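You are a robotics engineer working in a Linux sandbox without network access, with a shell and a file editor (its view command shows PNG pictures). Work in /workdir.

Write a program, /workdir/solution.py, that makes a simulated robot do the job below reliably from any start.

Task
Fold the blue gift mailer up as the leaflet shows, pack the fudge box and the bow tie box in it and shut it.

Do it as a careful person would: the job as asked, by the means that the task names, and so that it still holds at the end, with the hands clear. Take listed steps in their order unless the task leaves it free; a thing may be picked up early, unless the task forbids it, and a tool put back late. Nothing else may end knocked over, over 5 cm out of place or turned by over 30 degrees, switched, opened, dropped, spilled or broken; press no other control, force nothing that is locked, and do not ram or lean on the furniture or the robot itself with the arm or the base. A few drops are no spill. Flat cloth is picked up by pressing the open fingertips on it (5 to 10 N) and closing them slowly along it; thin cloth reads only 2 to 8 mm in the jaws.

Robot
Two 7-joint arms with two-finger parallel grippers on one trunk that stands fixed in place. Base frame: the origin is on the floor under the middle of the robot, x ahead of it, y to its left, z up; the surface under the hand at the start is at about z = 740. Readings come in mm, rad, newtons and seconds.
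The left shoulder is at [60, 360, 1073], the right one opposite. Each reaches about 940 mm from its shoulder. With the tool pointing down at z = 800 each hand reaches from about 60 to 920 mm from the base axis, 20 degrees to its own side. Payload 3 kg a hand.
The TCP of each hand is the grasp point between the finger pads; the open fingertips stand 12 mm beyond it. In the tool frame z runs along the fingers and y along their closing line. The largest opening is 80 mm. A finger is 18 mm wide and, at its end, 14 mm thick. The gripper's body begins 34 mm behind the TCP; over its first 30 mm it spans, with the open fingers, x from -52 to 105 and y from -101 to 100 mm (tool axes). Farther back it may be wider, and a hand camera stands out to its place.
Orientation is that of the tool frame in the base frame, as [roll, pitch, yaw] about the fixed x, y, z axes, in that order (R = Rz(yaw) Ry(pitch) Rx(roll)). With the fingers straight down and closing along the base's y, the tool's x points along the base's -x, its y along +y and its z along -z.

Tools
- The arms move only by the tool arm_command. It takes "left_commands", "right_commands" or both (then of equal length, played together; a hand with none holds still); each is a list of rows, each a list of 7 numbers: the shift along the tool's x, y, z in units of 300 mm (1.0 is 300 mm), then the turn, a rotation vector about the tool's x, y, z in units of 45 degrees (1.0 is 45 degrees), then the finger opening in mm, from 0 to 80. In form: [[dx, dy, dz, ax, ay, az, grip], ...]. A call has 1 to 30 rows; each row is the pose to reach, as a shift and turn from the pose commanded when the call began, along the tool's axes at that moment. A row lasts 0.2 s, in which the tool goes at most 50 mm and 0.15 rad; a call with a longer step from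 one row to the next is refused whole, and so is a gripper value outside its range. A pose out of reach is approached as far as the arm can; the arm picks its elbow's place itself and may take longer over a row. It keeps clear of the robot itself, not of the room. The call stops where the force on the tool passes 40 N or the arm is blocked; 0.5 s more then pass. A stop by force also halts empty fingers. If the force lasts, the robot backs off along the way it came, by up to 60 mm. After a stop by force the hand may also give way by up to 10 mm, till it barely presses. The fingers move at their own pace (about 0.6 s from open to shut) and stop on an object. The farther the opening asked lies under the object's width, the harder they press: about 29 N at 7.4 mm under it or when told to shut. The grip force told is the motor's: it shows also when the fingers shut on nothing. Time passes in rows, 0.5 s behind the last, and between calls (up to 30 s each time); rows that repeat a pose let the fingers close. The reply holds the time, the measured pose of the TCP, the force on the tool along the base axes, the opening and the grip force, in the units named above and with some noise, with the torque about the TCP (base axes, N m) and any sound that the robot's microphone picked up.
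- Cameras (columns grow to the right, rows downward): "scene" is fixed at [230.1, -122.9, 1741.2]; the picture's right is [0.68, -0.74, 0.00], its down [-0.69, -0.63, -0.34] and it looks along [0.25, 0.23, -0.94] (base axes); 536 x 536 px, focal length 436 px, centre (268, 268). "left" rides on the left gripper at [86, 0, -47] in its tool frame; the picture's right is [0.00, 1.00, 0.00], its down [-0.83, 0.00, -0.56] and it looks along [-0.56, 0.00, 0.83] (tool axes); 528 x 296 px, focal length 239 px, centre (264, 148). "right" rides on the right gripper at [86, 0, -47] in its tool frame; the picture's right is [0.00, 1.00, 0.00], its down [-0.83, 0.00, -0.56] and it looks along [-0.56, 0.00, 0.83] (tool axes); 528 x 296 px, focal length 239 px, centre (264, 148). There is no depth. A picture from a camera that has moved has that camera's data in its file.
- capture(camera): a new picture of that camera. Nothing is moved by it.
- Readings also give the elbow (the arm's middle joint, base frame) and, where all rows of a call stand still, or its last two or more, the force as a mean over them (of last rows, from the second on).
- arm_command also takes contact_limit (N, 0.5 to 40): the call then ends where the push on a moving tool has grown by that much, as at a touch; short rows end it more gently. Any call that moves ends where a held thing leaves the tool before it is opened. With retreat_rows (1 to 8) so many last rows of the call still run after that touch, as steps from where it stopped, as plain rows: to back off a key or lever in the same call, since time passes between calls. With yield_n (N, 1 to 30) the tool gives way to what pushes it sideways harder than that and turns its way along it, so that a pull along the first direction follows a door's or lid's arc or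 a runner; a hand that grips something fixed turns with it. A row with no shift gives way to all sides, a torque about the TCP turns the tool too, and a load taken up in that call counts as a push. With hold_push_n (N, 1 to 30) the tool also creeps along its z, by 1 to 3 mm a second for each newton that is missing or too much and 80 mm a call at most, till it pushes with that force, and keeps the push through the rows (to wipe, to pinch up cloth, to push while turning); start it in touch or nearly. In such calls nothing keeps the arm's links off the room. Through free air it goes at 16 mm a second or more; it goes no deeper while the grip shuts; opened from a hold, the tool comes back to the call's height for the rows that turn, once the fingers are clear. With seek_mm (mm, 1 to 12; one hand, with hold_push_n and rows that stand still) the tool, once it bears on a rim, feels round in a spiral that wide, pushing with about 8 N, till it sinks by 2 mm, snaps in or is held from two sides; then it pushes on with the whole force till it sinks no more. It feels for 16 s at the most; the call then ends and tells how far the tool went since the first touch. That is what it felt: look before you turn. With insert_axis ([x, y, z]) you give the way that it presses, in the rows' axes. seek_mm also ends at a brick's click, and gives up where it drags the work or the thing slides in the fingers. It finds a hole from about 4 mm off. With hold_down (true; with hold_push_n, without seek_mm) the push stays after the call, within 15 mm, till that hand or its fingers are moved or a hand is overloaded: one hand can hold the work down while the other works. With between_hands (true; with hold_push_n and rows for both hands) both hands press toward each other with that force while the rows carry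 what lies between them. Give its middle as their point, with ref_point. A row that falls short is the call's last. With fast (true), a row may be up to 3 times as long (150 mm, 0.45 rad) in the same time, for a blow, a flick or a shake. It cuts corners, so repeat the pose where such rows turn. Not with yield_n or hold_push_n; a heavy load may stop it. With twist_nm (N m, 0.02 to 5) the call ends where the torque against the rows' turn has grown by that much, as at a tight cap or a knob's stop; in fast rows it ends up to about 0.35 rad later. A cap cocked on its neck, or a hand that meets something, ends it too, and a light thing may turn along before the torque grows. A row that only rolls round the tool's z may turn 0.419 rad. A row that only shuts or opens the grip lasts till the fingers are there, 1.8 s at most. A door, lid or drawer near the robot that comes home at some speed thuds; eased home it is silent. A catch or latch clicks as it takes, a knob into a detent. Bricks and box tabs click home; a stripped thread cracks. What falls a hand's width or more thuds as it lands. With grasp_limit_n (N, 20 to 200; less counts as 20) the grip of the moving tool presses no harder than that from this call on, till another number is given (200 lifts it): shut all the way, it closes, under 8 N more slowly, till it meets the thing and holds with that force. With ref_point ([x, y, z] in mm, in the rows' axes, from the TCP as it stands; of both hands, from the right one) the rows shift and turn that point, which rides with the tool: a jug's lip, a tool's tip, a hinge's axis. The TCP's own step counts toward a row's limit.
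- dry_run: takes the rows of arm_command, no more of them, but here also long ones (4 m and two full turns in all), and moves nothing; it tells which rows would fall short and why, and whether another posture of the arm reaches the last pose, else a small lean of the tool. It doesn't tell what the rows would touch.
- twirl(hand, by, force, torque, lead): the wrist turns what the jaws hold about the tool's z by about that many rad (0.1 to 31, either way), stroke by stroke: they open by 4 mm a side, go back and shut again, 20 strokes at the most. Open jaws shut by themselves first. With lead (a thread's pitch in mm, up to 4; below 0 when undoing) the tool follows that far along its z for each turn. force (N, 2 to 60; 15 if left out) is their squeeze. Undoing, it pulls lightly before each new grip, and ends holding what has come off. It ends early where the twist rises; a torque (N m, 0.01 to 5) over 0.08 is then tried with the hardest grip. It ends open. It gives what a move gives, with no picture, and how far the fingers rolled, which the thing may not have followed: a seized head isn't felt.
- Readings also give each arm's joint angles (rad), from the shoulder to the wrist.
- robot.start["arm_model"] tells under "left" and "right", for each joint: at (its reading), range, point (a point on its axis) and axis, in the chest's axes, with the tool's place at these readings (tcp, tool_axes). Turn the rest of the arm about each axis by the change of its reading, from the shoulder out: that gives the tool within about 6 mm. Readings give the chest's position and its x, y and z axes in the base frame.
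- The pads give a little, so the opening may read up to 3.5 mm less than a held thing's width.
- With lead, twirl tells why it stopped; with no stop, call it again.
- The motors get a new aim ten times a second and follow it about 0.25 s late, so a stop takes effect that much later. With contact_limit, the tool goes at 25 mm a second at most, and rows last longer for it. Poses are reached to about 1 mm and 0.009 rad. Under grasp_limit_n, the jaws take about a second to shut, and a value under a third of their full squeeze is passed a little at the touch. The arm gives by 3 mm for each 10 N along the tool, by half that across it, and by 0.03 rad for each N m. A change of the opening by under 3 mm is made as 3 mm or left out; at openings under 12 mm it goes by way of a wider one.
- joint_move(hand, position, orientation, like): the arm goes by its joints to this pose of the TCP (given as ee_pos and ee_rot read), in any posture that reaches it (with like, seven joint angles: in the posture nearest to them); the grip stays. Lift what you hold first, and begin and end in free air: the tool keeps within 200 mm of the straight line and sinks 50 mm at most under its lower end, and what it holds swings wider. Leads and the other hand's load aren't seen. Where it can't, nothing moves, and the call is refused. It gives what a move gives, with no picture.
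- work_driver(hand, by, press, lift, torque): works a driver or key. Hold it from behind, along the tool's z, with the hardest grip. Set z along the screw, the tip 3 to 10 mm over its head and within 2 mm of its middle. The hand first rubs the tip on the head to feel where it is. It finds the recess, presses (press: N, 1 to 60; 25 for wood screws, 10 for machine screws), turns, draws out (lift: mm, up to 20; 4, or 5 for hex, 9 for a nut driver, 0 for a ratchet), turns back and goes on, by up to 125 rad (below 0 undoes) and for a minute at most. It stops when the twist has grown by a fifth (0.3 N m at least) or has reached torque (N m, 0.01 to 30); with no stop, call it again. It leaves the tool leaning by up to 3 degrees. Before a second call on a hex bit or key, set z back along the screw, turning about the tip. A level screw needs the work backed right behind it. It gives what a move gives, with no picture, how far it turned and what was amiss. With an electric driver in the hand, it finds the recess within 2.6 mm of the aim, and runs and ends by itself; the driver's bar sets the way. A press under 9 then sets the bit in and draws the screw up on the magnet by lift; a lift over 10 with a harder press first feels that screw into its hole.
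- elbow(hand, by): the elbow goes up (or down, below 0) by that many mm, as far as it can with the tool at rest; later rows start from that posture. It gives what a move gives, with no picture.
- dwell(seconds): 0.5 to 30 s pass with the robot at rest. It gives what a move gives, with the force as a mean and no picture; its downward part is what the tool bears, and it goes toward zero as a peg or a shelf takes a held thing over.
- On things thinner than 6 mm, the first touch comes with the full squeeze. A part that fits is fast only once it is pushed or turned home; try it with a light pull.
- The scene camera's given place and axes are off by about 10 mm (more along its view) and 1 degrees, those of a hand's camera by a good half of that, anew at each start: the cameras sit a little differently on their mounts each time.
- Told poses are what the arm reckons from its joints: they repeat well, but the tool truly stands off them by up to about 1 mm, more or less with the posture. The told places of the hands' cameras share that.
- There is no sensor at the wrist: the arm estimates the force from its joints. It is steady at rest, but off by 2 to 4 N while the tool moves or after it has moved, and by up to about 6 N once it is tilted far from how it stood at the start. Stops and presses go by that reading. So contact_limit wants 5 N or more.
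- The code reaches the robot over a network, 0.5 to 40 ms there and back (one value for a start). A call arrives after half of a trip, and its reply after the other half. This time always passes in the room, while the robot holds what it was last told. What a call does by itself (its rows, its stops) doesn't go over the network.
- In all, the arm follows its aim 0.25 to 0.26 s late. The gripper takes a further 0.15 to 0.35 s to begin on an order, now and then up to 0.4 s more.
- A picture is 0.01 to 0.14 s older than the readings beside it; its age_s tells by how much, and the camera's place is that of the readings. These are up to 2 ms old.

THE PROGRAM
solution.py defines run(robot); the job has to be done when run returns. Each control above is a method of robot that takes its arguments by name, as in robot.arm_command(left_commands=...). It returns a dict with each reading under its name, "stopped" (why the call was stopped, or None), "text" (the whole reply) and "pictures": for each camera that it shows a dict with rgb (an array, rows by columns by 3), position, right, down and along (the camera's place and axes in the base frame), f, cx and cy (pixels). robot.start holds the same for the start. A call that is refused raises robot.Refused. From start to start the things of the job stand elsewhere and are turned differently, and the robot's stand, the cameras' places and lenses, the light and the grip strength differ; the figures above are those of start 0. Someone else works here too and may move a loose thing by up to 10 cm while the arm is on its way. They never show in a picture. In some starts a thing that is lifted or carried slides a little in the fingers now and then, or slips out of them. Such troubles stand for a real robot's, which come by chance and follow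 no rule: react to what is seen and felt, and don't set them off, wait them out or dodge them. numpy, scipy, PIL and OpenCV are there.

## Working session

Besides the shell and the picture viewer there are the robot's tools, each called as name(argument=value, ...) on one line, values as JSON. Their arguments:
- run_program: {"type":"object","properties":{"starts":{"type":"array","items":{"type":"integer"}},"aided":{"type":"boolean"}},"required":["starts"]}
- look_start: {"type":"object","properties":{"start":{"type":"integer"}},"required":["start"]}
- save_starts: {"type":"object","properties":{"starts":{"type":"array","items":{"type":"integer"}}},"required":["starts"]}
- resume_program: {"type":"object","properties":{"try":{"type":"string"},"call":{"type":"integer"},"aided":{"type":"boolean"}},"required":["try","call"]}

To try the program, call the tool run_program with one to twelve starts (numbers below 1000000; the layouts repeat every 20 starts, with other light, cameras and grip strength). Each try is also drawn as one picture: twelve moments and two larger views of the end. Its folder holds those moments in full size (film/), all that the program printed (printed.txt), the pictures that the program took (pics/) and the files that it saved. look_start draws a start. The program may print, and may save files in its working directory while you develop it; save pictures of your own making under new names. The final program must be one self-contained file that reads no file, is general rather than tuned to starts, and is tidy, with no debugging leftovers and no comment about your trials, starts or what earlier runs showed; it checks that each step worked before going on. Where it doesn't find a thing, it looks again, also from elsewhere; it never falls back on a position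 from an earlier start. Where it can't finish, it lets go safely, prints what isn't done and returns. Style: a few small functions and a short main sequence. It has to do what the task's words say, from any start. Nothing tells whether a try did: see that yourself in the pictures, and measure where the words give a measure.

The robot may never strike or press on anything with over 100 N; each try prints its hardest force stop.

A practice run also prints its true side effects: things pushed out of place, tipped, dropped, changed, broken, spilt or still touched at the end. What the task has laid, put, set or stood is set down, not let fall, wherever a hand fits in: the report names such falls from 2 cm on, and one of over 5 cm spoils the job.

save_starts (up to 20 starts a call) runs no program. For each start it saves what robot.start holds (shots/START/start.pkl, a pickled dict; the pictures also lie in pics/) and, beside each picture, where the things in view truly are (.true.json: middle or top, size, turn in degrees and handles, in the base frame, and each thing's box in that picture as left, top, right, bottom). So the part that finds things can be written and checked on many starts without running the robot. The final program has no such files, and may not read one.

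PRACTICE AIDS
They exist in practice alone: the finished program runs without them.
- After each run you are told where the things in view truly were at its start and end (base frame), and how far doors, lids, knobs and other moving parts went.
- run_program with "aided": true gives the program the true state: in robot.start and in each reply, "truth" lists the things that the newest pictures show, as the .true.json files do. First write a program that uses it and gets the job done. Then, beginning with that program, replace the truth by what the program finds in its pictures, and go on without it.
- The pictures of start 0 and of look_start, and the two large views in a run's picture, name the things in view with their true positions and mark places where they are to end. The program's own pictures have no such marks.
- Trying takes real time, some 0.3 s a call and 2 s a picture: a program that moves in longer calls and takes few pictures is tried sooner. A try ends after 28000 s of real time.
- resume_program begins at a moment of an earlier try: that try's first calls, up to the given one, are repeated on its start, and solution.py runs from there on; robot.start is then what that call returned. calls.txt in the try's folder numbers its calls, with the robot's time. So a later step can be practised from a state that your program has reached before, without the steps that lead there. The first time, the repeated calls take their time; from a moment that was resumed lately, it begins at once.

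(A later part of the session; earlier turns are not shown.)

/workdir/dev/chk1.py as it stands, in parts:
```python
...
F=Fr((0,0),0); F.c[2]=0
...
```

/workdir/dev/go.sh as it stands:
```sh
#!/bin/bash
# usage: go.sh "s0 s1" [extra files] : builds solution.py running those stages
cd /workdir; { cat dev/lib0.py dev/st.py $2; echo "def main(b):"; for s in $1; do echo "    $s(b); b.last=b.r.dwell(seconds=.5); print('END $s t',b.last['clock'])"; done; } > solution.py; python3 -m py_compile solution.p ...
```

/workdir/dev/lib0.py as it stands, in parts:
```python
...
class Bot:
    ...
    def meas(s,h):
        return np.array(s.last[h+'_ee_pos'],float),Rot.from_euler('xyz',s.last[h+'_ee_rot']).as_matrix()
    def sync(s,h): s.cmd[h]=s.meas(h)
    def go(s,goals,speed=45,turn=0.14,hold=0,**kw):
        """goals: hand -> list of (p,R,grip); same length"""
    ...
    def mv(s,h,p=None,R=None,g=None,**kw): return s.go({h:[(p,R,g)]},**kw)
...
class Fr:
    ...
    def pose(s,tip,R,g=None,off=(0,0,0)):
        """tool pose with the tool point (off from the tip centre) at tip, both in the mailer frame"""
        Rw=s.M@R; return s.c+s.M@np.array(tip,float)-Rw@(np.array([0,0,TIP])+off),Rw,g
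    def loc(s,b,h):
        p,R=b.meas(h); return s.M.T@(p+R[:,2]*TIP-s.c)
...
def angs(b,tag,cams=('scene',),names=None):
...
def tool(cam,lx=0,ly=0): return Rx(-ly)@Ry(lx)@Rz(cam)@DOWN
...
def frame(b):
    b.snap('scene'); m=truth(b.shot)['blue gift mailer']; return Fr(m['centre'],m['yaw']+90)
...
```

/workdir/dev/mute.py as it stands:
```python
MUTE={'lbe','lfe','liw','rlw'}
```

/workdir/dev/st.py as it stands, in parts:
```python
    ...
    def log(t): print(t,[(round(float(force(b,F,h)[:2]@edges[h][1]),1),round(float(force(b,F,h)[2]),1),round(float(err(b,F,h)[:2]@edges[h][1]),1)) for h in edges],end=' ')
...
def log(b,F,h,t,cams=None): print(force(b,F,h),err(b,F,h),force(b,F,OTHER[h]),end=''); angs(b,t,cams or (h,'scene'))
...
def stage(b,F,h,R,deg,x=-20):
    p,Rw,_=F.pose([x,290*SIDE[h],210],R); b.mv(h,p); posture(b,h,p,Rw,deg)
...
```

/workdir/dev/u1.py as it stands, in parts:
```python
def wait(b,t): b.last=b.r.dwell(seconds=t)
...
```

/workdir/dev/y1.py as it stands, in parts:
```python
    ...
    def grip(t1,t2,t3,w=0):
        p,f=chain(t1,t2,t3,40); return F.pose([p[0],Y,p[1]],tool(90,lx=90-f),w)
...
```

resume_program(try="055_start12", call=249, aided=true)

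```text
start 12: the program ran to its end; ended at 391 s after 58 calls; force stops 0; side effects: post box front is still touched; picture: runs/056_start12/film.png
truly, at the start (base frame, mm): blue gift mailer middle [453.0, 1.0, 741.0], turned -92.0 degrees; fudge box middle [481.0, -343.0, 749.0], turned 102.0 degrees; blue gift mailer inside top [457.0, 1.0, 743.0], turned -92.0 degrees; bow tie box middle [493.0, 328.0, 749.0], turned 135.0 degrees; blue gift mailer left inner wall middle [459.0, 195.0, 741.0], turned to 0.0 degrees (shut 90.0, open 0.0); blue gift mailer left back ear middle [543.0, 114.0, 741.0], turned to 0.0 degrees (shut 90.0, open 0.0); blue gift mailer left wall top middle [458.0, 161.0, 741.0], turned to 0.0 degrees (shut 90.0, open 0.0); blue gift mailer left outer wall middle [457.0, 126.0, 741.0], turned to -0.0 degrees (shut 90.0, open 0.0); blue gift mailer right inner wall middle [448.0, -193.0, 741.0], turned to 0.0 degrees (shut 90.0, open 0.0); blue gift mailer left lid wing middle [631.0, 101.0, 741.0], turned to 0.0 degrees (shut 90.0, open 0.0); blue gift mailer right lid wing middle [625.0, -109.0, 741.0], turned to 0.0 degrees (shut 90.0, open 0.0); blue gift mailer right back ear middle [537.0, -116.0, 741.0], turned to 0.0 degrees (shut 90.0, open 0.0); blue gift mailer right wall top middle [449.0, -159.0, 741.0], turned to 0.0 degrees (shut 90.0, open 0.0); blue gift mailer right outer wall middle [450.0, -124.0, 741.0], turned to -0.0 degrees (shut 90.0, open 0.0); blue gift mailer left front ear middle [370.0, 118.0, 741.0], turned to -0.0 degrees (shut 90.0, open 0.0); blue gift mailer back wall middle [541.0, -1.0, 741.0], turned to -0.0 degrees (shut 90.0, open 0.0)
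truly, at the end (base frame, mm): blue gift mailer middle [454.0, -2.0, 741.0], turned -93.0 degrees; fudge box middle [481.0, -343.0, 749.0], turned 102.0 degrees; blue gift mailer inside top [458.0, -2.0, 743.0], turned -93.0 degrees; bow tie box middle [493.0, 328.0, 749.0], turned 135.0 degrees; blue gift mailer right wall top middle [448.0, -98.0, 807.0], turned to 46.4 degrees (shut 90.0, open 0.0); blue gift mailer front wall middle [398.0, 1.0, 773.0], turned to 91.6 degrees (shut 90.0, open 0.0); blue gift mailer left front ear middle [427.0, 99.0, 771.0], turned to 66.5 degrees (shut 90.0, open 0.0); blue gift mailer right inner wall middle [450.0, -69.0, 794.0], turned to 78.6 degrees (shut 90.0, open 0.0); blue gift mailer right lid wing middle [513.0, -108.0, 859.0], turned to 29.5 degrees (shut 90.0, open 0.0); blue gift mailer right outer wall middle [448.0, -98.0, 773.0], turned to 85.7 degrees (shut 90.0, open 0.0); blue gift mailer right front ear middle [418.0, -91.0, 771.0], turned to 89.3 degrees (shut 90.0, open 0.0); blue gift mailer left back ear middle [498.0, 89.0, 776.0], turned to 81.0 degrees (shut 90.0, open 0.0); blue gift mailer left outer wall middle [461.0, 123.0, 742.0], turned to 0.2 degrees (shut 90.0, open 0.0); blue gift mailer lid middle [531.0, -7.0, 858.0], turned to 5.7 degrees (shut 90.0, open 0.0); blue gift mailer back wall middle [517.0, -6.0, 772.0], turned to 77.4 degrees (shut 90.0, open 0.0); blue gift mailer tuck flap middle [540.0, -7.0, 940.0], turned to 1.4 degrees (shut 90.0, open 0.0)
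truly, parts that move: blue gift mailer left inner wall turns from 90 (shut) to 0 (open) degrees: 0 at the start, 0 to 14 on the way, 14 at the end; blue gift mailer left back ear turns from 90 (shut) to 0 (open) degrees: 0 at the start, 0 to 81 on the way, 81 at the end; blue gift mailer left wall top turns from 90 (shut) to 0 (open) degrees: 0 at the start, -0.5 to 0 on the way, -0.5 at the end; blue gift mailer left outer wall turns from 90 (shut) to 0 (open) degrees: -0 at the start, -0 to 0.3 on the way, 0.2 at the end; blue gift mailer right inner wall turns from 90 (shut) to 0 (open) degrees: 0 at the start, 0 to 123 on the way, 78.6 at the end; blue gift mailer left lid wing turns from 90 (shut) to 0 (open) degrees: 0 at the start, 0 to 0.2 on the way, 0.2 at the end; blue gift mailer right lid wing turns from 90 (shut) to 0 (open) degrees: 0 at the start, 0 to 29.5 on the way, 29.5 at the end; blue gift mailer right back ear turns from 90 (shut) to 0 (open) degrees: 0 at the start, 0 to 90 on the way, 88.3 at the end
8] 100 ([450.0, -2.0, 742.0], -91.0, 0) bw=83 fw=80 l=17 rbe=90 rfe=90 riw=122 row=90 rwt=51 tf=1
STOP stopped in row 10 (right hand): the held thing left the tool; the commanded pose is now the measured one
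[-1.6  2.1  3.7] [0. 0. 0.] [ 3.3 -0.6  3.6]dn ([449.0, -2.0, 742.0], -91.0, 0) bw=84 fw=81 l=18 rbe=90 rfe=90 riw=120 row=90 rwt=56
[-2.1 -0.1  0.2] [ 0.3 -0.2 -0.2] [2.9 0.4 2.5]w7 ([450.0, -2.0, 742.0], -92.0, 0) bw=84 fw=81 l=18 rbe=90 rfe=90 riw=120 row=90 rwt=59
[-0.4  0.6  0.6] [ 1.3  0.3 -0.1] [ 1.6 -0.6  0.7]free ([453.0, -1.0, 742.0], -93.0, 0) bw=84 fw=81 l=6 rbe=90 rfe=90 riw=120 row=90 rwt=60 tf=1
front 2.9 [ 0.4 -0.5  7.5] 52 [2.4, -1.04, -2.1, 2.47, -1.97, 0.36, 0.25]
[ 0.8  0.8 -0.7] [ 1.1 -0.  -0.3] [ 0.4 -0.5  7.5]front ([453.0, -2.0, 742.0], -93.0, 0) bw=84 fw=81 l=6 rbe=90 rfe=90 riw=119 row=90 rwt=60
END x1 t 373.2
[ 3.8  0.4 -0.7] [ 2.3 -0.6 -0.4] [-2.7 -1.3  6.4]tilt ([455.0, -2.0, 742.0], -94.0, 0) bw=84 fw=82 l=6 rbe=90 rfe=90 riw=119 row=90 rwt=61
[ 4.  -0.1 -0.5] [ 2.3 -0.6 -0.5] [-3.7  0.8  4.3]tilt ([455.0, -3.0, 742.0], -94.0, 0) bw=84 fw=86 l=6 rbe=90 rfe=90 riw=119 row=90 rwt=61 tf=1
[ 3.8 -0.7 -0.5] [ 2.2 -0.8 -0.6] [-2.7  0.6  6.9]tilt ([455.0, -3.0, 741.0], -94.0, 0) bw=84 fw=90 l=6 rbe=90 rfe=90 riw=119 row=90 rwt=61 tf=1
[ 0.4  2.  -0.3] [ 0.6  0.1 -0.3] [-0.8  0.5  6.6]w12 ([454.0, -3.0, 741.0], -94.0, 0) bw=82 fw=91 l=6 rbe=90 rfe=90 riw=118 row=90 rwt=58 tf=1
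[-11.  -89.3  23.2] 12.2[-0.   0.3  5.2] [0.6 0.2 1.7] [-0.8  0.8  6.8]dn ([454.0, -3.0, 741.0], -94.0, 0) bw=82 fw=91 l=6 rbe=90 rfe=90 riw=118 row=90 rwt=58 tf=1
[-10.9 -89.   22.9] 12.2[-0.8 -0.5 10.2] [0.7 0.5 3.4] [-0.4  0.7  6.6]dn ([454.0, -3.0, 741.0], -94.0, 0) bw=82 fw=91 l=6 rbe=90 rfe=90 riw=115 row=90 rwt=61 tf=1
[-11.  -88.8  22.6] 12.2[-2.2  0.5 12.9] [0.7 0.7 5.1] [-0.2  0.5  6.3]dn ([454.0, -3.0, 741.0], -94.0, 0) bw=82 fw=91 l=6 rbe=90 rfe=90 riw=113 row=90 rwt=64 tf=1
[-11.  -88.6  22.3] 12.5[-3.9 -1.5 19. ] [0.7 0.9 6.8] [-0.2  0.5  6.2]dn ([454.0, -3.0, 741.0], -94.0, 0) bw=82 fw=91 l=6 rbe=90 rfe=90 riw=110 row=90 rwt=66 tf=1
[-10.2 -89.7  22.2] 12.2[-3.  -3.8 24.6] [ 1.4 -0.2  8.7] [-0.3  0.5  5.4]dn ([454.0, -2.0, 741.0], -93.0, 0) bw=82 fw=91 l=6 rbe=90 rfe=90 riw=109 row=90 rwt=69 tf=1
[-3.4 -6.8 26.3] [ 1.4 -0.4  8.6] [-0.   0.7  5.4]w0 ([454.0, -2.0, 741.0], -93.0, 0) bw=82 fw=91 l=6 rbe=90 rfe=90 riw=111 row=90 rwt=69 tf=1
out ([454.0, -2.0, 741.0], -93.0, 0) bw=78 fw=92 l=6 rbe=88 rfe=89 riw=79 row=86 rwt=47 tf=1
END x2 t 391.2
```

```bash
cd /workdir; tail -25 runs/056*/calls.txt | cut -c1-60 | head -12
cat > dev/x.py <<'E'
def x1(b):
    h='right'; s=-1; F=frame(b); b.sync(h); b.grip['left']=0; b.grip[h]=12; x=-12; b.mv(h,b.cmd[h][0]-2*Z,speed=1.5)
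    b.mv(h,g=7,hold=3)
    p,R=b.cmd['left']; b.mv('left',p+3*Z,g=40,hold=3); b.mv('left',p-130*R[:,2],speed=25); R=tool(180,lx=35); stage(b,F,'left',R,55,130)
    P=lambda x,z=48:F.pose([x,40,z],R,0)
    b.go({'left':[P(130,150),P(90)]}); b.mv(h,g=12,hold=3); log(b,F,h,'w12',(h,'scene')); b.sync('left')
    for xx in (76,72,68,65,62,59):
        b.go({'left':[P(xx)]},speed=3,hold=1); log(b,F,h,xx,('left',h,'scene'))
def x2(b):
    h='right'; s=-1; F=frame(b); x=-12
    for i in range(9):
        b.mv(h,b.cmd[h][0]-2*Z,speed=1.5,hold=1); print(F.loc(b,h),b.last[h+'_width'],end=''); log(b,F,h,'dn',(h,))
        if b.last[h+'_force'][2]>31: break
    wait(b,5); log(b,F,h,'wait',(h,'scene'))
    b.mv(h,g=0,hold=4);  log(b,F,h,'w0',(h,'scene'))
    b.mv(h,g=30,hold=3); b.mv(h,b.cmd[h][0]+90*Z,speed=20); angs(b,'out',(h,OTHER[h],'scene'))
E
dev/go.sh "x1 x2" "dev/u1.py dev/u2.py dev/u3.py dev/mute.py dev/x.py"
```

```text
283 376.6 s arm_command
284 376.7 s capture
285 376.7 s capture
286 378.0 s arm_command
287 378.0 s capture
288 378.0 s capture
289 379.1 s arm_command
290 379.2 s capture
291 380.3 s arm_command
292 380.3 s capture
293 381.4 s arm_command
294 381.4 s capture
```

resume_program(try="056_start12", call=289, aided=true)

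```text
start 12: the program ran to its end; ended at 419 s after 51 calls; force stops 1, the hardest at 49 N; side effects: post box back is still touched; post box lid is still touched; post box right dust is still touched; post box right side is still touched; post box right inner is still touched; picture: runs/057_start12/film.png
truly, at the start (base frame, mm): blue gift mailer middle [453.0, 1.0, 741.0], turned -92.0 degrees; fudge box middle [481.0, -343.0, 749.0], turned 102.0 degrees; blue gift mailer inside top [457.0, 1.0, 743.0], turned -92.0 degrees; bow tie box middle [493.0, 328.0, 749.0], turned 135.0 degrees; blue gift mailer left inner wall middle [459.0, 195.0, 741.0], turned to 0.0 degrees (shut 90.0, open 0.0); blue gift mailer left back ear middle [543.0, 114.0, 741.0], turned to 0.0 degrees (shut 90.0, open 0.0); blue gift mailer left wall top middle [458.0, 161.0, 741.0], turned to 0.0 degrees (shut 90.0, open 0.0); blue gift mailer left outer wall middle [457.0, 126.0, 741.0], turned to -0.0 degrees (shut 90.0, open 0.0); blue gift mailer right inner wall middle [448.0, -193.0, 741.0], turned to 0.0 degrees (shut 90.0, open 0.0); blue gift mailer left lid wing middle [631.0, 101.0, 741.0], turned to 0.0 degrees (shut 90.0, open 0.0); blue gift mailer right lid wing middle [625.0, -109.0, 741.0], turned to 0.0 degrees (shut 90.0, open 0.0); blue gift mailer right back ear middle [537.0, -116.0, 741.0], turned to 0.0 degrees (shut 90.0, open 0.0); blue gift mailer right wall top middle [449.0, -159.0, 741.0], turned to 0.0 degrees (shut 90.0, open 0.0); blue gift mailer right outer wall middle [450.0, -124.0, 741.0], turned to -0.0 degrees (shut 90.0, open 0.0); blue gift mailer left front ear middle [370.0, 118.0, 741.0], turned to -0.0 degrees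 (shut 90.0, open 0.0); blue gift mailer back wall middle [541.0, -1.0, 741.0], turned to -0.0 degrees (shut 90.0, open 0.0)
truly, at the end (base frame, mm): blue gift mailer middle [449.0, -1.0, 742.0], turned -91.0 degrees; fudge box middle [481.0, -343.0, 749.0], turned 102.0 degrees; bow tie box middle [493.0, 328.0, 749.0], turned 135.0 degrees; blue gift mailer right outer wall middle [448.0, -94.0, 773.0], turned to 90.0 degrees (shut 90.0, open 0.0); blue gift mailer right inner wall middle [448.0, -88.0, 776.0], turned to 109.9 degrees (shut 90.0, open 0.0); blue gift mailer right front ear middle [412.0, -90.0, 775.0], turned to 89.6 degrees (shut 90.0, open 0.0); blue gift mailer right wall top middle [448.0, -91.0, 806.0], turned to 70.1 degrees (shut 90.0, open 0.0); blue gift mailer back wall middle [507.0, -1.0, 773.0], turned to 87.6 degrees (shut 90.0, open 0.0); blue gift mailer lid middle [505.0, -1.0, 859.0], turned to 5.9 degrees (shut 90.0, open 0.0); blue gift mailer left back ear middle [483.0, 93.0, 773.0], turned to 80.9 degrees (shut 90.0, open 0.0); blue gift mailer left lid wing middle [506.0, 104.0, 860.0], turned to 0.2 degrees (shut 90.0, open 0.0); blue gift mailer front wall middle [388.0, 0.0, 772.0], turned to 82.5 degrees (shut 90.0, open 0.0); blue gift mailer left outer wall middle [450.0, 124.0, 742.0], turned to 0.5 degrees (shut 90.0, open 0.0); blue gift mailer left front ear middle [412.0, 100.0, 774.0], turned to 66.5 degrees (shut 90.0, open 0.0); blue gift mailer tuck flap middle [499.0, -1.0, 942.0], turned to 1.3 degrees (shut 90.0, open 0.0); blue gift mailer left wall top middle [450.0, 159.0, 742.0], turned to -0.5 degrees (shut 90.0, open 0.0)
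truly, parts that move: blue gift mailer left inner wall turns from 90 (shut) to 0 (open) degrees: 0 at the start, 0 to 0 on the way, 0 at the end; blue gift mailer left back ear turns from 90 (shut) to 0 (open) degrees: 0 at the start, 0 to 81 on the way, 80.9 at the end; blue gift mailer left wall top turns from 90 (shut) to 0 (open) degrees: 0 at the start, -0.5 to 0 on the way, -0.5 at the end; blue gift mailer left outer wall turns from 90 (shut) to 0 (open) degrees: -0 at the start, -0 to 0.5 on the way, 0.5 at the end; blue gift mailer right inner wall turns from 90 (shut) to 0 (open) degrees: 0 at the start, 0 to 122.9 on the way, 109.9 at the end; blue gift mailer left lid wing turns from 90 (shut) to 0 (open) degrees: 0 at the start, 0 to 0.2 on the way, 0.2 at the end; blue gift mailer right lid wing turns from 90 (shut) to 0 (open) degrees: 0 at the start, 0 to 29.5 on the way, 29.5 at the end; blue gift mailer right back ear turns from 90 (shut) to 0 (open) degrees: 0 at the start, 0 to 90 on the way, 89.6 at the end
[-0.3  1.3 -0.1] [ 0.9 -0.5  2.1] [ 0.2  1.  -0.8]w12 ([455.0, -4.0, 741.0], -93.0, 0) bw=82 fw=84 l=6 rbe=90 rfe=90 riw=115 row=90 rwt=60 tf=1
[-0.7  0.6  0.1] [ 0.8 -0.6  2.1] [ 0.5  0.4 -2.5]76 ([454.0, -3.0, 741.0], -92.0, 0) bw=82 fw=82 l=7 rfe=90 riw=115 row=90 rwt=60 tf=1
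[-0.5  0.8  0.1] [ 0.9 -0.6  2.1] [ 1.6  1.1 -1.9]72 ([453.0, -3.0, 742.0], -92.0, 0) bw=83 fw=82 l=8 rfe=90 riw=116 row=90 rwt=60 tf=1
[-0.6  0.6  0.1] [ 0.8 -0.6  2.1] [ 0.4  0.6 -1.4]68 ([452.0, -3.0, 741.0], -91.0, 0) bw=84 fw=82 l=8 rfe=90 riw=116 row=90 rwt=60 tf=1
[-0.5  0.5  0.1] [ 0.8 -0.6  2.1] [ 1.2  1.3 -0.5]65 ([451.0, -3.0, 742.0], -91.0, 0) bw=85 fw=82 l=8 rfe=90 riw=116 row=90 rwt=60 tf=1
[-1.2  0.9 -0.2] [ 1.2 -0.   2.3] [2.3 1.1 0.5]62 ([450.0, -2.0, 741.0], -90.0, 0) bw=86 fw=82 l=7 rfe=90 riw=117 row=90 rwt=59 tf=1
[-1.9  1.   2.3] [ 0.4 -0.6  2.1] [ 2.2 -0.  -0.7]59 ([448.0, -1.0, 741.0], -89.0, 0) bw=87 fw=82 l=6 rfe=90 riw=119 row=90 rwt=60 tf=1
END x1 t 405.5
[-11.4 -89.2  22.5] 11.9[-1.1 -0.1 13.8] [ 0.5 -0.1  3.6] [ 2.1 -0.3 -0.4]dn ([447.0, -1.0, 741.0], -89.0, 0) bw=87 fw=82 l=6 rfe=90 riw=113 row=90 rwt=65 tf=1
[-11.4 -89.1  22.1] 12.2[-1.8 -0.8 18.6] [ 0.5 -0.   5.2] [ 2.2 -0.3 -0.6]dn ([447.0, -1.0, 741.0], -89.0, 0) bw=87 fw=82 l=6 rfe=90 riw=109 row=90 rwt=68 tf=1
[-11.4 -89.   22. ] 12.2[-2.8 -2.8 25.2] [0.5 0.1 7.1] [ 2.5 -0.  -0.9]dn ([447.0, -1.0, 741.0], -89.0, 0) bw=87 fw=82 l=6 rfe=90 riw=109 row=90 rwt=69 tf=1
[-11.2 -89.   21.9] 12.2[-3.6 -4.1 31. ] [0.6 0.1 9. ] [ 2.8 -0.1 -0.8]dn ([448.0, -1.0, 741.0], -89.0, 0) bw=87 fw=82 l=6 rfe=90 riw=108 row=90 rwt=69 tf=1
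[-11.2 -88.9  21.9] 12.2[-4.5 -5.7 36.7] [ 0.6  0.2 11. ] [ 2.8  0.1 -1.2]dn ([448.0, -1.0, 741.0], -89.0, 0) bw=87 fw=82 l=6 rfe=90 riw=108 row=90 rwt=70 tf=1
[-4.2 -5.4 36.8] [ 0.6  0.3 11. ] [ 2.6  0.3 -0.9]wait ([448.0, -1.0, 741.0], -89.0, 0) bw=87 fw=82 l=6 rfe=90 riw=108 row=90 rwt=70 tf=1
STOP stopped in row 5 (right hand): the force on the tool passed its limit at 49 N (the readings are from after the stop); the commanded pose is now the me
halted
```

```bash
cd /workdir; tail -16 runs/057*/calls.txt | cut -c1-60 | head -9
cat > dev/x.py <<'E'
def x2(b):
    h='right'; s=-1; F=frame(b); x=-12; b.grip['left']=0; b.grip[h]=12
    p,R=b.meas(h); b.cmd[h]=(p-7.1*Z,R); p=p-7.1*Z
    # the robot's commanded pose is still the deep one
    for amp in (1.5,3,4.5):
        for i in range(2):
            b.go({h:[(p+F.M@[0,k*amp,0],R,12) for k in (1,-1,1,-1,0)]},speed=2); print(amp,end=''); log(b,F,h,'rock',(h,'scene'))
    for i in range(3):
        b.mv(h,b.cmd[h][0]-1.5*Z,speed=1.5,hold=1); print(F.loc(b,h),b.last[h+'_width'],end=''); log(b,F,h,'dn',(h,))
        if b.last[h+'_force'][2]>28: break
    b.mv(h,g=30,hold=3); b.mv(h,b.cmd[h][0]+90*Z,speed=20); angs(b,'out',(h,OTHER[h],'scene'))
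E
dev/go.sh "x2" "dev/u1.py dev/u2.py dev/u3.py dev/mute.py dev/x.py"
```

```text
325 405.5 s dwell
326 405.5 s capture
327 406.6 s arm_command
328 406.6 s capture
329 407.8 s arm_command
330 407.8 s capture
331 408.9 s arm_command
332 408.9 s capture
333 410.0 s arm_command
```

resume_program(try="057_start12", call=331, aided=true)

```text
start 12: the program ran to its end; ended at 436 s after 29 calls; force stops 0; side effects: post box lid is still touched; post box right dust is still touched; post box right side is still touched; post box right inner is still touched; post box flap is still touched; picture: runs/058_start12/film.png
truly, at the start (base frame, mm): blue gift mailer middle [453.0, 1.0, 741.0], turned -92.0 degrees; fudge box middle [481.0, -343.0, 749.0], turned 102.0 degrees; blue gift mailer inside top [457.0, 1.0, 743.0], turned -92.0 degrees; bow tie box middle [493.0, 328.0, 749.0], turned 135.0 degrees; blue gift mailer left inner wall middle [459.0, 195.0, 741.0], turned to 0.0 degrees (shut 90.0, open 0.0); blue gift mailer left back ear middle [543.0, 114.0, 741.0], turned to 0.0 degrees (shut 90.0, open 0.0); blue gift mailer left wall top middle [458.0, 161.0, 741.0], turned to 0.0 degrees (shut 90.0, open 0.0); blue gift mailer left outer wall middle [457.0, 126.0, 741.0], turned to -0.0 degrees (shut 90.0, open 0.0); blue gift mailer right inner wall middle [448.0, -193.0, 741.0], turned to 0.0 degrees (shut 90.0, open 0.0); blue gift mailer left lid wing middle [631.0, 101.0, 741.0], turned to 0.0 degrees (shut 90.0, open 0.0); blue gift mailer right lid wing middle [625.0, -109.0, 741.0], turned to 0.0 degrees (shut 90.0, open 0.0); blue gift mailer right back ear middle [537.0, -116.0, 741.0], turned to 0.0 degrees (shut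 90.0, open 0.0); blue gift mailer right wall top middle [449.0, -159.0, 741.0], turned to 0.0 degrees (shut 90.0, open 0.0); blue gift mailer right outer wall middle [450.0, -124.0, 741.0], turned to -0.0 degrees (shut 90.0, open 0.0); blue gift mailer left front ear middle [370.0, 118.0, 741.0], turned to -0.0 degrees (shut 90.0, open 0.0); blue gift mailer back wall middle [541.0, -1.0, 741.0], turned to -0.0 degrees (shut 90.0, open 0.0)
truly, at the end (base frame, mm): blue gift mailer middle [438.0, -20.0, 779.0], turned -85.0 degrees; fudge box middle [481.0, -343.0, 749.0], turned 102.0 degrees; blue gift mailer inside top [442.0, -20.0, 780.0], turned -85.0 degrees; bow tie box middle [493.0, 328.0, 749.0], turned 135.0 degrees; blue gift mailer right wall top middle [446.0, -96.0, 865.0], turned to 48.5 degrees (shut 90.0, open 0.0); blue gift mailer right inner wall middle [444.0, -78.0, 839.0], turned to 92.9 degrees (shut 90.0, open 0.0); blue gift mailer right outer wall middle [446.0, -105.0, 832.0], turned to 87.3 degrees (shut 90.0, open 0.0); blue gift mailer right front ear middle [409.0, -103.0, 834.0], turned to 88.9 degrees (shut 90.0, open 0.0); blue gift mailer back wall middle [499.0, -8.0, 808.0], turned to 82.0 degrees (shut 90.0, open 0.0); blue gift mailer left back ear middle [467.0, 81.0, 788.0], turned to 80.8 degrees (shut 90.0, open 0.0); blue gift mailer lid middle [505.0, 12.0, 891.0], turned to 7.5 degrees (shut 90.0, open 0.0); blue gift mailer front wall middle [377.0, -18.0, 811.0], turned to 81.1 degrees (shut 90.0, open 0.0); blue gift mailer left lid wing middle [497.0, 114.0, 867.0], turned to 0.2 degrees (shut 90.0, open 0.0); blue gift mailer left outer wall middle [428.0, 101.0, 751.0], turned to 1.9 degrees (shut 90.0, open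 0.0); blue gift mailer left front ear middle [392.0, 81.0, 789.0], turned to 66.6 degrees (shut 90.0, open 0.0); blue gift mailer left wall top middle [426.0, 135.0, 744.0], turned to -0.5 degrees (shut 90.0, open 0.0)
truly, parts that move: blue gift mailer left inner wall turns from 90 (shut) to 0 (open) degrees: 0 at the start, 0 to 0 on the way, 0 at the end; blue gift mailer left back ear turns from 90 (shut) to 0 (open) degrees: 0 at the start, 0 to 80.9 on the way, 80.8 at the end; blue gift mailer left wall top turns from 90 (shut) to 0 (open) degrees: 0 at the start, -0.5 to 0 on the way, -0.5 at the end; blue gift mailer left outer wall turns from 90 (shut) to 0 (open) degrees: -0 at the start, -0 to 1.9 on the way, 1.9 at the end; blue gift mailer right inner wall turns from 90 (shut) to 0 (open) degrees: 0 at the start, 0 to 118.9 on the way, 92.9 at the end; blue gift mailer left lid wing turns from 90 (shut) to 0 (open) degrees: 0 at the start, 0 to 0.2 on the way, 0.2 at the end; blue gift mailer right lid wing turns from 90 (shut) to 0 (open) degrees: 0 at the start, 0 to 0 on the way, 0 at the end; blue gift mailer right back ear turns from 90 (shut) to 0 (open) degrees: 0 at the start, 0 to 0 on the way, 0 at the end
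1.5[-5.4 -4.2 26.2] [0.  0.  7.1] [ 2.5  1.8 -0.4]rock ([447.0, -1.0, 741.0], -89.0, 0) bw=86 fw=82 l=7 rfe=90 riw=110 row=90 rwt=69 tf=1
1.5[-5.4 -4.3 26.1] [0.1 0.1 7.1] [ 2.5  1.7 -0.1]rock ([447.0, -1.0, 741.0], -89.0, 0) bw=86 fw=82 l=7 rfe=90 riw=110 row=90 rwt=69 tf=1
3[-2.9 -1.2 25.2] [0.4 0.3 7.1] [ 2.2  1.9 -0.1]rock ([447.0, 0.0, 741.0], -89.0, 0) bw=86 fw=82 l=7 rfe=90 riw=109 row=90 rwt=69 tf=1
3[-2.6 -1.3 25.1] [0.4 0.3 7.1] [2.3 1.9 0. ]rock ([447.0, 0.0, 741.0], -89.0, 0) bw=87 fw=82 l=7 rfe=90 riw=109 row=90 rwt=69 tf=1
4.5[ 0.2 -0.4 24.7] [0.4 1.7 7.2] [ 1.9  0.3 -0.3]rock ([447.0, 1.0, 741.0], -89.0, 0) bw=87 fw=82 l=7 rfe=90 riw=109 row=90 rwt=69 tf=1
4.5[ 0.1  0.1 24.4] [0.4 1.5 7.2] [1.7 0.1 0. ]rock ([447.0, 1.0, 741.0], -89.0, 0) bw=87 fw=82 l=7 rfe=90 riw=109 row=90 rwt=69 tf=1
[-10.1 -87.6  22. ] 11.3[-0.2 -0.6 27.3] [0.4 1.5 8.7] [1.8 0.3 0. ]dn ([447.0, 1.0, 741.0], -89.0, 0) bw=87 fw=82 l=7 rfe=90 riw=109 row=90 rwt=69 tf=1
[-10.1 -87.5  22. ] 11.3[-0.8 -2.  33. ] [ 0.4  1.6 10.2] [ 2.1  0.4 -0.3]dn ([447.0, 1.0, 741.0], -89.0, 0) bw=87 fw=82 l=7 rfe=90 riw=109 row=90 rwt=69 tf=1
out ([438.0, -21.0, 779.0], -85.0, 14) bw=82 fw=81 low=2 l=8 rfe=89 riw=93 row=87 rwt=48
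END x2 t 435.8
```

```bash
cd /workdir
cat > dev/x.py <<'E'
def x1(b):
    h='right'; s=-1; F=frame(b); b.grip['left']=0; b.grip[h]=7; x=-12
    b.mv(h,g=3,hold=3)
    p,R=b.cmd['left']; b.mv('left',p+3*Z,g=40,hold=3); b.mv('left',p-130*R[:,2],speed=25); R=tool(180,lx=35); stage(b,F,'left',R,55,130)
    P=lambda x,z=48:F.pose([x,0,z],R,0)
    b.go({'left':[P(130,150),P(90)]}); log(b,F,h,'w',(h,'scene')); b.sync('left')
    for xx in (72,66,62,58,55):
        b.go({'left':[P(xx)]},speed=3,hold=1); log(b,F,h,xx,('left',h,'scene'))
def x2(b):
    h='right'; s=-1; F=frame(b); x=-12
    for g in (3,7,10):
      b.mv(h,g=g,hold=2); print('g',g,b.last[h+'_grasp_force'])
      for i in range(9):
        if b.last[h+'_force'][2]>26: break
        b.mv(h,b.cmd[h][0]-2.5*Z,speed=1.5,hold=1); print(F.loc(b,h),b.last[h+'_width'],end=''); log(b,F,h,'dn',(h,'scene'))
    b.mv(h,g=13,hold=2);  log(b,F,h,'13',(h,'scene'))
    b.mv(h,b.cmd[h][0]+5*Z,speed=3); b.mv(h,g=60,hold=3); angs(b,'out',(h,OTHER[h],'scene'))
E
dev/go.sh "x1 x2" "dev/u1.py dev/u2.py dev/u3.py dev/mute.py dev/x.py"
```

```text
(no output)
```

resume_program(try="056_start12", call=283, aided=true)

```text
start 12: the program ran to its end; ended at 411 s after 51 calls; force stops 0; side effects: post box back is still touched; post box right dust is still touched; post box right side is still touched; post box right roll is still touched; picture: runs/059_start12/film.png
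truly, at the start (base frame, mm): blue gift mailer middle [453.0, 1.0, 741.0], turned -92.0 degrees; fudge box middle [481.0, -343.0, 749.0], turned 102.0 degrees; blue gift mailer inside top [457.0, 1.0, 743.0], turned -92.0 degrees; bow tie box middle [493.0, 328.0, 749.0], turned 135.0 degrees; blue gift mailer left inner wall middle [459.0, 195.0, 741.0], turned to 0.0 degrees (shut 90.0, open 0.0); blue gift mailer left back ear middle [543.0, 114.0, 741.0], turned to 0.0 degrees (shut 90.0, open 0.0); blue gift mailer left wall top middle [458.0, 161.0, 741.0], turned to 0.0 degrees (shut 90.0, open 0.0); blue gift mailer left outer wall middle [457.0, 126.0, 741.0], turned to -0.0 degrees (shut 90.0, open 0.0); blue gift mailer right inner wall middle [448.0, -193.0, 741.0], turned to 0.0 degrees (shut 90.0, open 0.0); blue gift mailer left lid wing middle [631.0, 101.0, 741.0], turned to 0.0 degrees (shut 90.0, open 0.0); blue gift mailer right lid wing middle [625.0, -109.0, 741.0], turned to 0.0 degrees (shut 90.0, open 0.0); blue gift mailer right back ear middle [537.0, -116.0, 741.0], turned to 0.0 degrees (shut 90.0, open 0.0); blue gift mailer right wall top middle [449.0, -159.0, 741.0], turned to 0.0 degrees (shut 90.0, open 0.0); blue gift mailer right outer wall middle [450.0, -124.0, 741.0], turned to -0.0 degrees (shut 90.0, open 0.0); blue gift mailer left front ear middle [370.0, 118.0, 741.0], turned to -0.0 degrees (shut 90.0, open 0.0); blue gift mailer back wall middle [541.0, -1.0, 741.0], turned to -0.0 degrees (shut 90.0, open 0.0)
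truly, at the end (base frame, mm): blue gift mailer middle [442.0, 2.0, 742.0], turned -90.0 degrees; fudge box middle [481.0, -343.0, 749.0], turned 102.0 degrees; bow tie box middle [493.0, 328.0, 749.0], turned 135.0 degrees; blue gift mailer right outer wall middle [443.0, -91.0, 773.0], turned to 90.0 degrees (shut 90.0, open 0.0); blue gift mailer right inner wall middle [443.0, -84.0, 775.0], turned to 99.6 degrees (shut 90.0, open 0.0); blue gift mailer right front ear middle [408.0, -88.0, 775.0], turned to 89.5 degrees (shut 90.0, open 0.0); blue gift mailer back wall middle [500.0, 2.0, 773.0], turned to 88.3 degrees (shut 90.0, open 0.0); blue gift mailer right wall top middle [443.0, -88.0, 805.0], turned to 79.9 degrees (shut 90.0, open 0.0); blue gift mailer lid middle [498.0, 2.0, 860.0], turned to 4.9 degrees (shut 90.0, open 0.0); blue gift mailer front wall middle [382.0, 1.0, 773.0], turned to 82.9 degrees (shut 90.0, open 0.0); blue gift mailer left back ear middle [474.0, 96.0, 773.0], turned to 81.0 degrees (shut 90.0, open 0.0); blue gift mailer left lid wing middle [497.0, 107.0, 860.0], turned to 0.2 degrees (shut 90.0, open 0.0); blue gift mailer tuck flap middle [492.0, 2.0, 942.0], turned to 1.4 degrees (shut 90.0, open 0.0); blue gift mailer left front ear middle [404.0, 101.0, 775.0], turned to 66.5 degrees (shut 90.0, open 0.0); blue gift mailer left outer wall middle [441.0, 127.0, 742.0], turned to 0.2 degrees (shut 90.0, open 0.0); blue gift mailer left wall top middle [441.0, 162.0, 743.0], turned to -0.5 degrees (shut 90.0, open 0.0)
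truly, parts that move: blue gift mailer left inner wall turns from 90 (shut) to 0 (open) degrees: 0 at the start, 0 to 14 on the way, 14 at the end; blue gift mailer left back ear turns from 90 (shut) to 0 (open) degrees: 0 at the start, 0 to 81 on the way, 81 at the end; blue gift mailer left wall top turns from 90 (shut) to 0 (open) degrees: 0 at the start, -0.5 to 0 on the way, -0.5 at the end; blue gift mailer left outer wall turns from 90 (shut) to 0 (open) degrees: -0 at the start, -0 to 0.3 on the way, 0.2 at the end; blue gift mailer right inner wall turns from 90 (shut) to 0 (open) degrees: 0 at the start, 0 to 122.9 on the way, 99.6 at the end; blue gift mailer left lid wing turns from 90 (shut) to 0 (open) degrees: 0 at the start, 0 to 0.2 on the way, 0.2 at the end; blue gift mailer right lid wing turns from 90 (shut) to 0 (open) degrees: 0 at the start, 0 to 29.5 on the way, 29.5 at the end; blue gift mailer right back ear turns from 90 (shut) to 0 (open) degrees: 0 at the start, 0 to 90 on the way, 89.9 at the end
[-0.2  2.   0.2] [-1.   0.9  0.5] [-0.6  1.3 -0.8]w ([453.0, -1.0, 742.0], -93.0, 0) bw=84 fw=91 l=6 rbe=90 rfe=90 riw=120 row=90 rwt=60 tf=1
[-0.6  2.1  0.2] [-1.   0.6  0.3] [ 0.  -0.4  0.2]72 ([453.0, -2.0, 742.0], -93.0, 0) bw=84 fw=91 l=7 rfe=90 riw=120 row=90 rwt=60 tf=1
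[-3.1  1.8 -0.4] [-2.3  0.6  0.4] [ 4.   1.6 -0.9]66 ([451.0, -1.0, 742.0], -92.0, 0) bw=84 fw=91 l=10 rfe=90 riw=120 row=90 rwt=60 tf=1
[-5.4  1.   0. ] [-3.6  0.9  0.4] [ 7.3  1.3 -1.4]62 ([449.0, -1.0, 742.0], -92.0, 0) bw=84 fw=91 l=10 rfe=90 riw=119 row=90 rwt=60 tf=1
[-7.3  0.6  0.4] [-4.5  1.1  0.4] [ 8.7  2.  -1. ]58 ([446.0, 0.0, 742.0], -91.0, 0) bw=84 fw=91 l=10 rfe=90 riw=119 row=90 rwt=60 tf=1
[-9.   0.6  0.9] [-5.   1.2  0.4] [ 9.5  0.4 -2.5]55 ([444.0, 0.0, 743.0], -89.0, 1) bw=84 fw=91 l=10 rfe=90 riw=119 row=90 rwt=60 tf=1
END x1 t 398.5
g 3 33.4
[-11.2 -89.5  23. ] 9.3[-9.8  0.5  8. ] [-4.5  1.7  2.7] [ 8.8 -0.3 -2.3]dn ([443.0, 1.0, 743.0], -89.0, 1) bw=84 fw=91 l=10 rfe=90 riw=119 row=90 rwt=60 tf=1
[-11.2 -89.5  23. ] 9.6[-8.3  0.7 15.3] [-4.5  1.7  5.2] [ 8.4 -0.4 -2.5]dn ([443.0, 1.0, 742.0], -89.0, 1) bw=85 fw=91 l=10 rfe=90 riw=119 row=90 rwt=60 tf=1
[-11.1 -89.3  23. ] 9.6[-9.3  0.9 18. ] [-4.4  1.9  7.7] [ 8.2 -0.2 -2.4]dn ([443.0, 1.0, 742.0], -89.0, 0) bw=85 fw=91 l=10 rfe=90 riw=119 row=90 rwt=60 tf=1
[-11.1 -89.2  23.1] 9.6[-10.6  -1.3  27.7] [-4.4  2.1 10.3] [ 8.4 -0.5 -2.6]dn ([443.0, 1.0, 742.0], -89.0, 0) bw=85 fw=91 l=10 rfe=90 riw=119 row=90 rwt=61 tf=1
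g 7 11.4
[-11.4 -88.   21.3] 9.9[-13.9   0.1  29.8] [-4.7  3.3 11. ] [ 3.7 -0.4  0.2]dn ([444.0, 2.0, 742.0], -90.0, 0) bw=89 fw=91 l=5 rfe=90 riw=105 row=90 rwt=75 tf=1
g 10 2.3
NOTE heard=click, click
SHORT right [-4.6  3.6 13.2] 0.02 [-14.0, 0.0, 34.8] [2.536, -0.915, -2.063, 2.368, -1.361, 0.798, 1.548]
every row is in reach
halted
```

```bash
cd /workdir; grep -oh "[a-z]*=-[0-9]*" runs/*/printed.txt | sort | uniq -c | sort -k2 | awk '{printf "%s(%s) ",$2,$1}'; echo; grep -h "tf=[0-9][0-9]\| l=[0-9][0-9]" runs/0[0-3]*/printed.txt | cut -c1-150 | tail -5;  grep -oh "[a-z]*=1[34][0-9]" runs/*/printed.txt | sort | uniq -c | awk '{printf "%s(%s) ",$2,$1}'; cat runs/049*/printed.txt | cut -c1-200
```

```text
lbe=-15(1) lbe=-16(2) lbe=-8(1) lfe=-1(23) lfe=-14(1) lfe=-2(4) llw=-15(1) llw=-32(1) llw=-35(1) llw=-36(1) low=-10(2) low=-2(2) low=-6(1) low=-9(1) lwt=-1(75) lwt=-2(3) lwt=-4(2) lwt=-5(7) rbe=-5(1) rfe=-1(16) rfe=-2(4) rwt=-1(82) rwt=-2(1) tf=-1(1) tf=-20(1) tf=-7(1) 
a70 ([471.0, 3.0, 742.0], -91.0, 0) fw=65 lbe=1 liw=8 llw=1 lwt=1 tf=62
pinch ([470.0, 3.0, 742.0], -91.0, 0) bw=5 fw=65 lbe=1 liw=8 llw=1 lwt=1 l=4 tf=39
(45, 25, 20) [-1.1  3.5 -4.5] [-0.23, 0.16, -0.12] ([471.0, 3.0, 748.0], -91.0, 0) bw=58 fw=65 lbe=1 liw=8 llw=1 low=-6 lwt=5 l=9 tf=23
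40.0 [(17.7, 2.5), (19.3, 3.2)]  ([455.0, 0.0, 750.0], -93.0, 8) bw=8 fw=15 liw=3 lwt=-2 l=9 tf=15
[10.1 -2.1 -1.6] [ 4.5 -3.2  0.2]16 ([455.0, 4.0, 742.0], -92.0, 0) liw=14 lwt=-1 tf=16
bw=135(1) bw=137(1) bw=138(1) fw=131(1) fw=134(1) fw=136(6) lbe=140(1) lfe=145(1) rbe=140(1) rfe=143(1) row=131(1) row=139(1) row=142(1) row=143(2) [-0.24, 0.83, 0.81, 2.15, -1.08, 0.65, 1.32] [-1.8  3.7 14. ]
[-1.1  2.4 -5.1] [ 0.1 -0.5 -1.4] [ 2.4 -1.  11.8]44 ([461.0, -2.0, 742.0], -92.0, 0) bw=44 fw=18 lbe=1 lfe=1 l=5 rlw=68
w ([462.0, 0.0, 742.0], -93.0, 0) bw=17 fw=18 lbe=1 lfe=1 rlw=39
END w2 t 87.2
53 62
[-2.2  0.6  2.5] [-0.6  0.8  1.4] [-0.2  1.6 18.4]138 ([465.0, -1.0, 741.0], -92.0, 0) bw=17 fw=136 lbe=1 lfe=-2 rfe=-2
f1 ([465.0, -1.0, 742.0], -92.0, 0) bw=17 fw=78 lbe=1 lfe=-1 rfe=-1
[1.8 2.1 0.6] [ 0.9 -0.2  0.3] [-1.5  2.5 19.3]75 ([463.0, -1.0, 742.0], -92.0, 1) bw=67 fw=78 lbe=1 lfe=-1 l=10 rlw=39 tf=3
[-0.4  1.2  1.2] [ 1.2 -0.1  1.3] [-1.7  2.5 19.8]132 ([463.0, -1.0, 742.0], -93.0, 0) bw=125 fw=78 lbe=1 lfe=-1 l=8 rfe=-1 rlw=39 tf=3
f2 ([463.0, -1.0, 742.0], -93.0, 0) bw=67 fw=78 lbe=1 lfe=-1 l=1 rfe=-1 rlw=39 tf=2
f ([463.0, -1.0, 741.0], -93.0, 0) bw=67 fw=78 lbe=1 lfe=-1 l=1 rlw=39 tf=2
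END f1 t 137.4
front 2.9 [0.6 1.3 7.4] 46 [2.47, -0.95, -2.17, 2.44, -1.68, 0.25, 0.05]
3 [-0.08, 0.19, 0.23, 2.88, 1.73, 0.99, 0.08]
[ 1.   1.1 -1.6] [ 0.6 -0.2  0.2] [-0.2  1.6  7.2]F ([463.0, -1.0, 741.0], -93.0, 0) bw=64 fw=86 lbe=1 lfe=-1 rfe=143
 ([463.0, -1.0, 741.0], -93.0, 0) bw=64 fw=86 lbe=1 lfe=-1 rfe=82 rlw=39
[ 1.7 -0.8 -1.6] [ 0.4 -0.7 -0.2] [0.9 1.7 7.4]B ([464.0, 0.0, 741.0], -92.0, 0) bw=58 fw=86 lbe=1 lfe=-1 rbe=140 rfe=96 rlw=39
 ([462.0, -1.0, 741.0], -93.0, 0) bw=57 fw=86 lbe=1 lfe=-1 rbe=80 rfe=66
END e1 t 200.3
front 2.9 [-0.1 -0.  10.5] 54 [2.39, -1.07, -2.08, 2.46, -1.87, 0.4, 0.27]
2 [-0.06, 0.23, 0.16, 2.79, 1.54, 1.01, 0.15]
[ 1.5  0.9 -0.1] [0.6 1.1 0.5] [-0.3  0.4 10.2]F ([464.0, -3.0, 741.0], -94.0, 0) bw=57 fw=85 lbe=1 lfe=145 rbe=80 rfe=66
 ([464.0, -3.0, 742.0], -94.0, 0) bw=57 fw=86 lbe=2 lfe=84 rbe=80 rfe=66
[ 1.8  4.  -3.2] [0.4 1.3 0.6] [0.1 0.3 9.9]B ([464.0, -3.0, 742.0], -94.0, 0) bw=58 fw=86 lbe=140 lfe=97 rbe=80 rfe=66
 ([463.0, -2.0, 741.0], -93.0, 0) bw=57 fw=86 lbe=81 lfe=67 rbe=80 rfe=66 rlw=39
END e2 t 255.8
```

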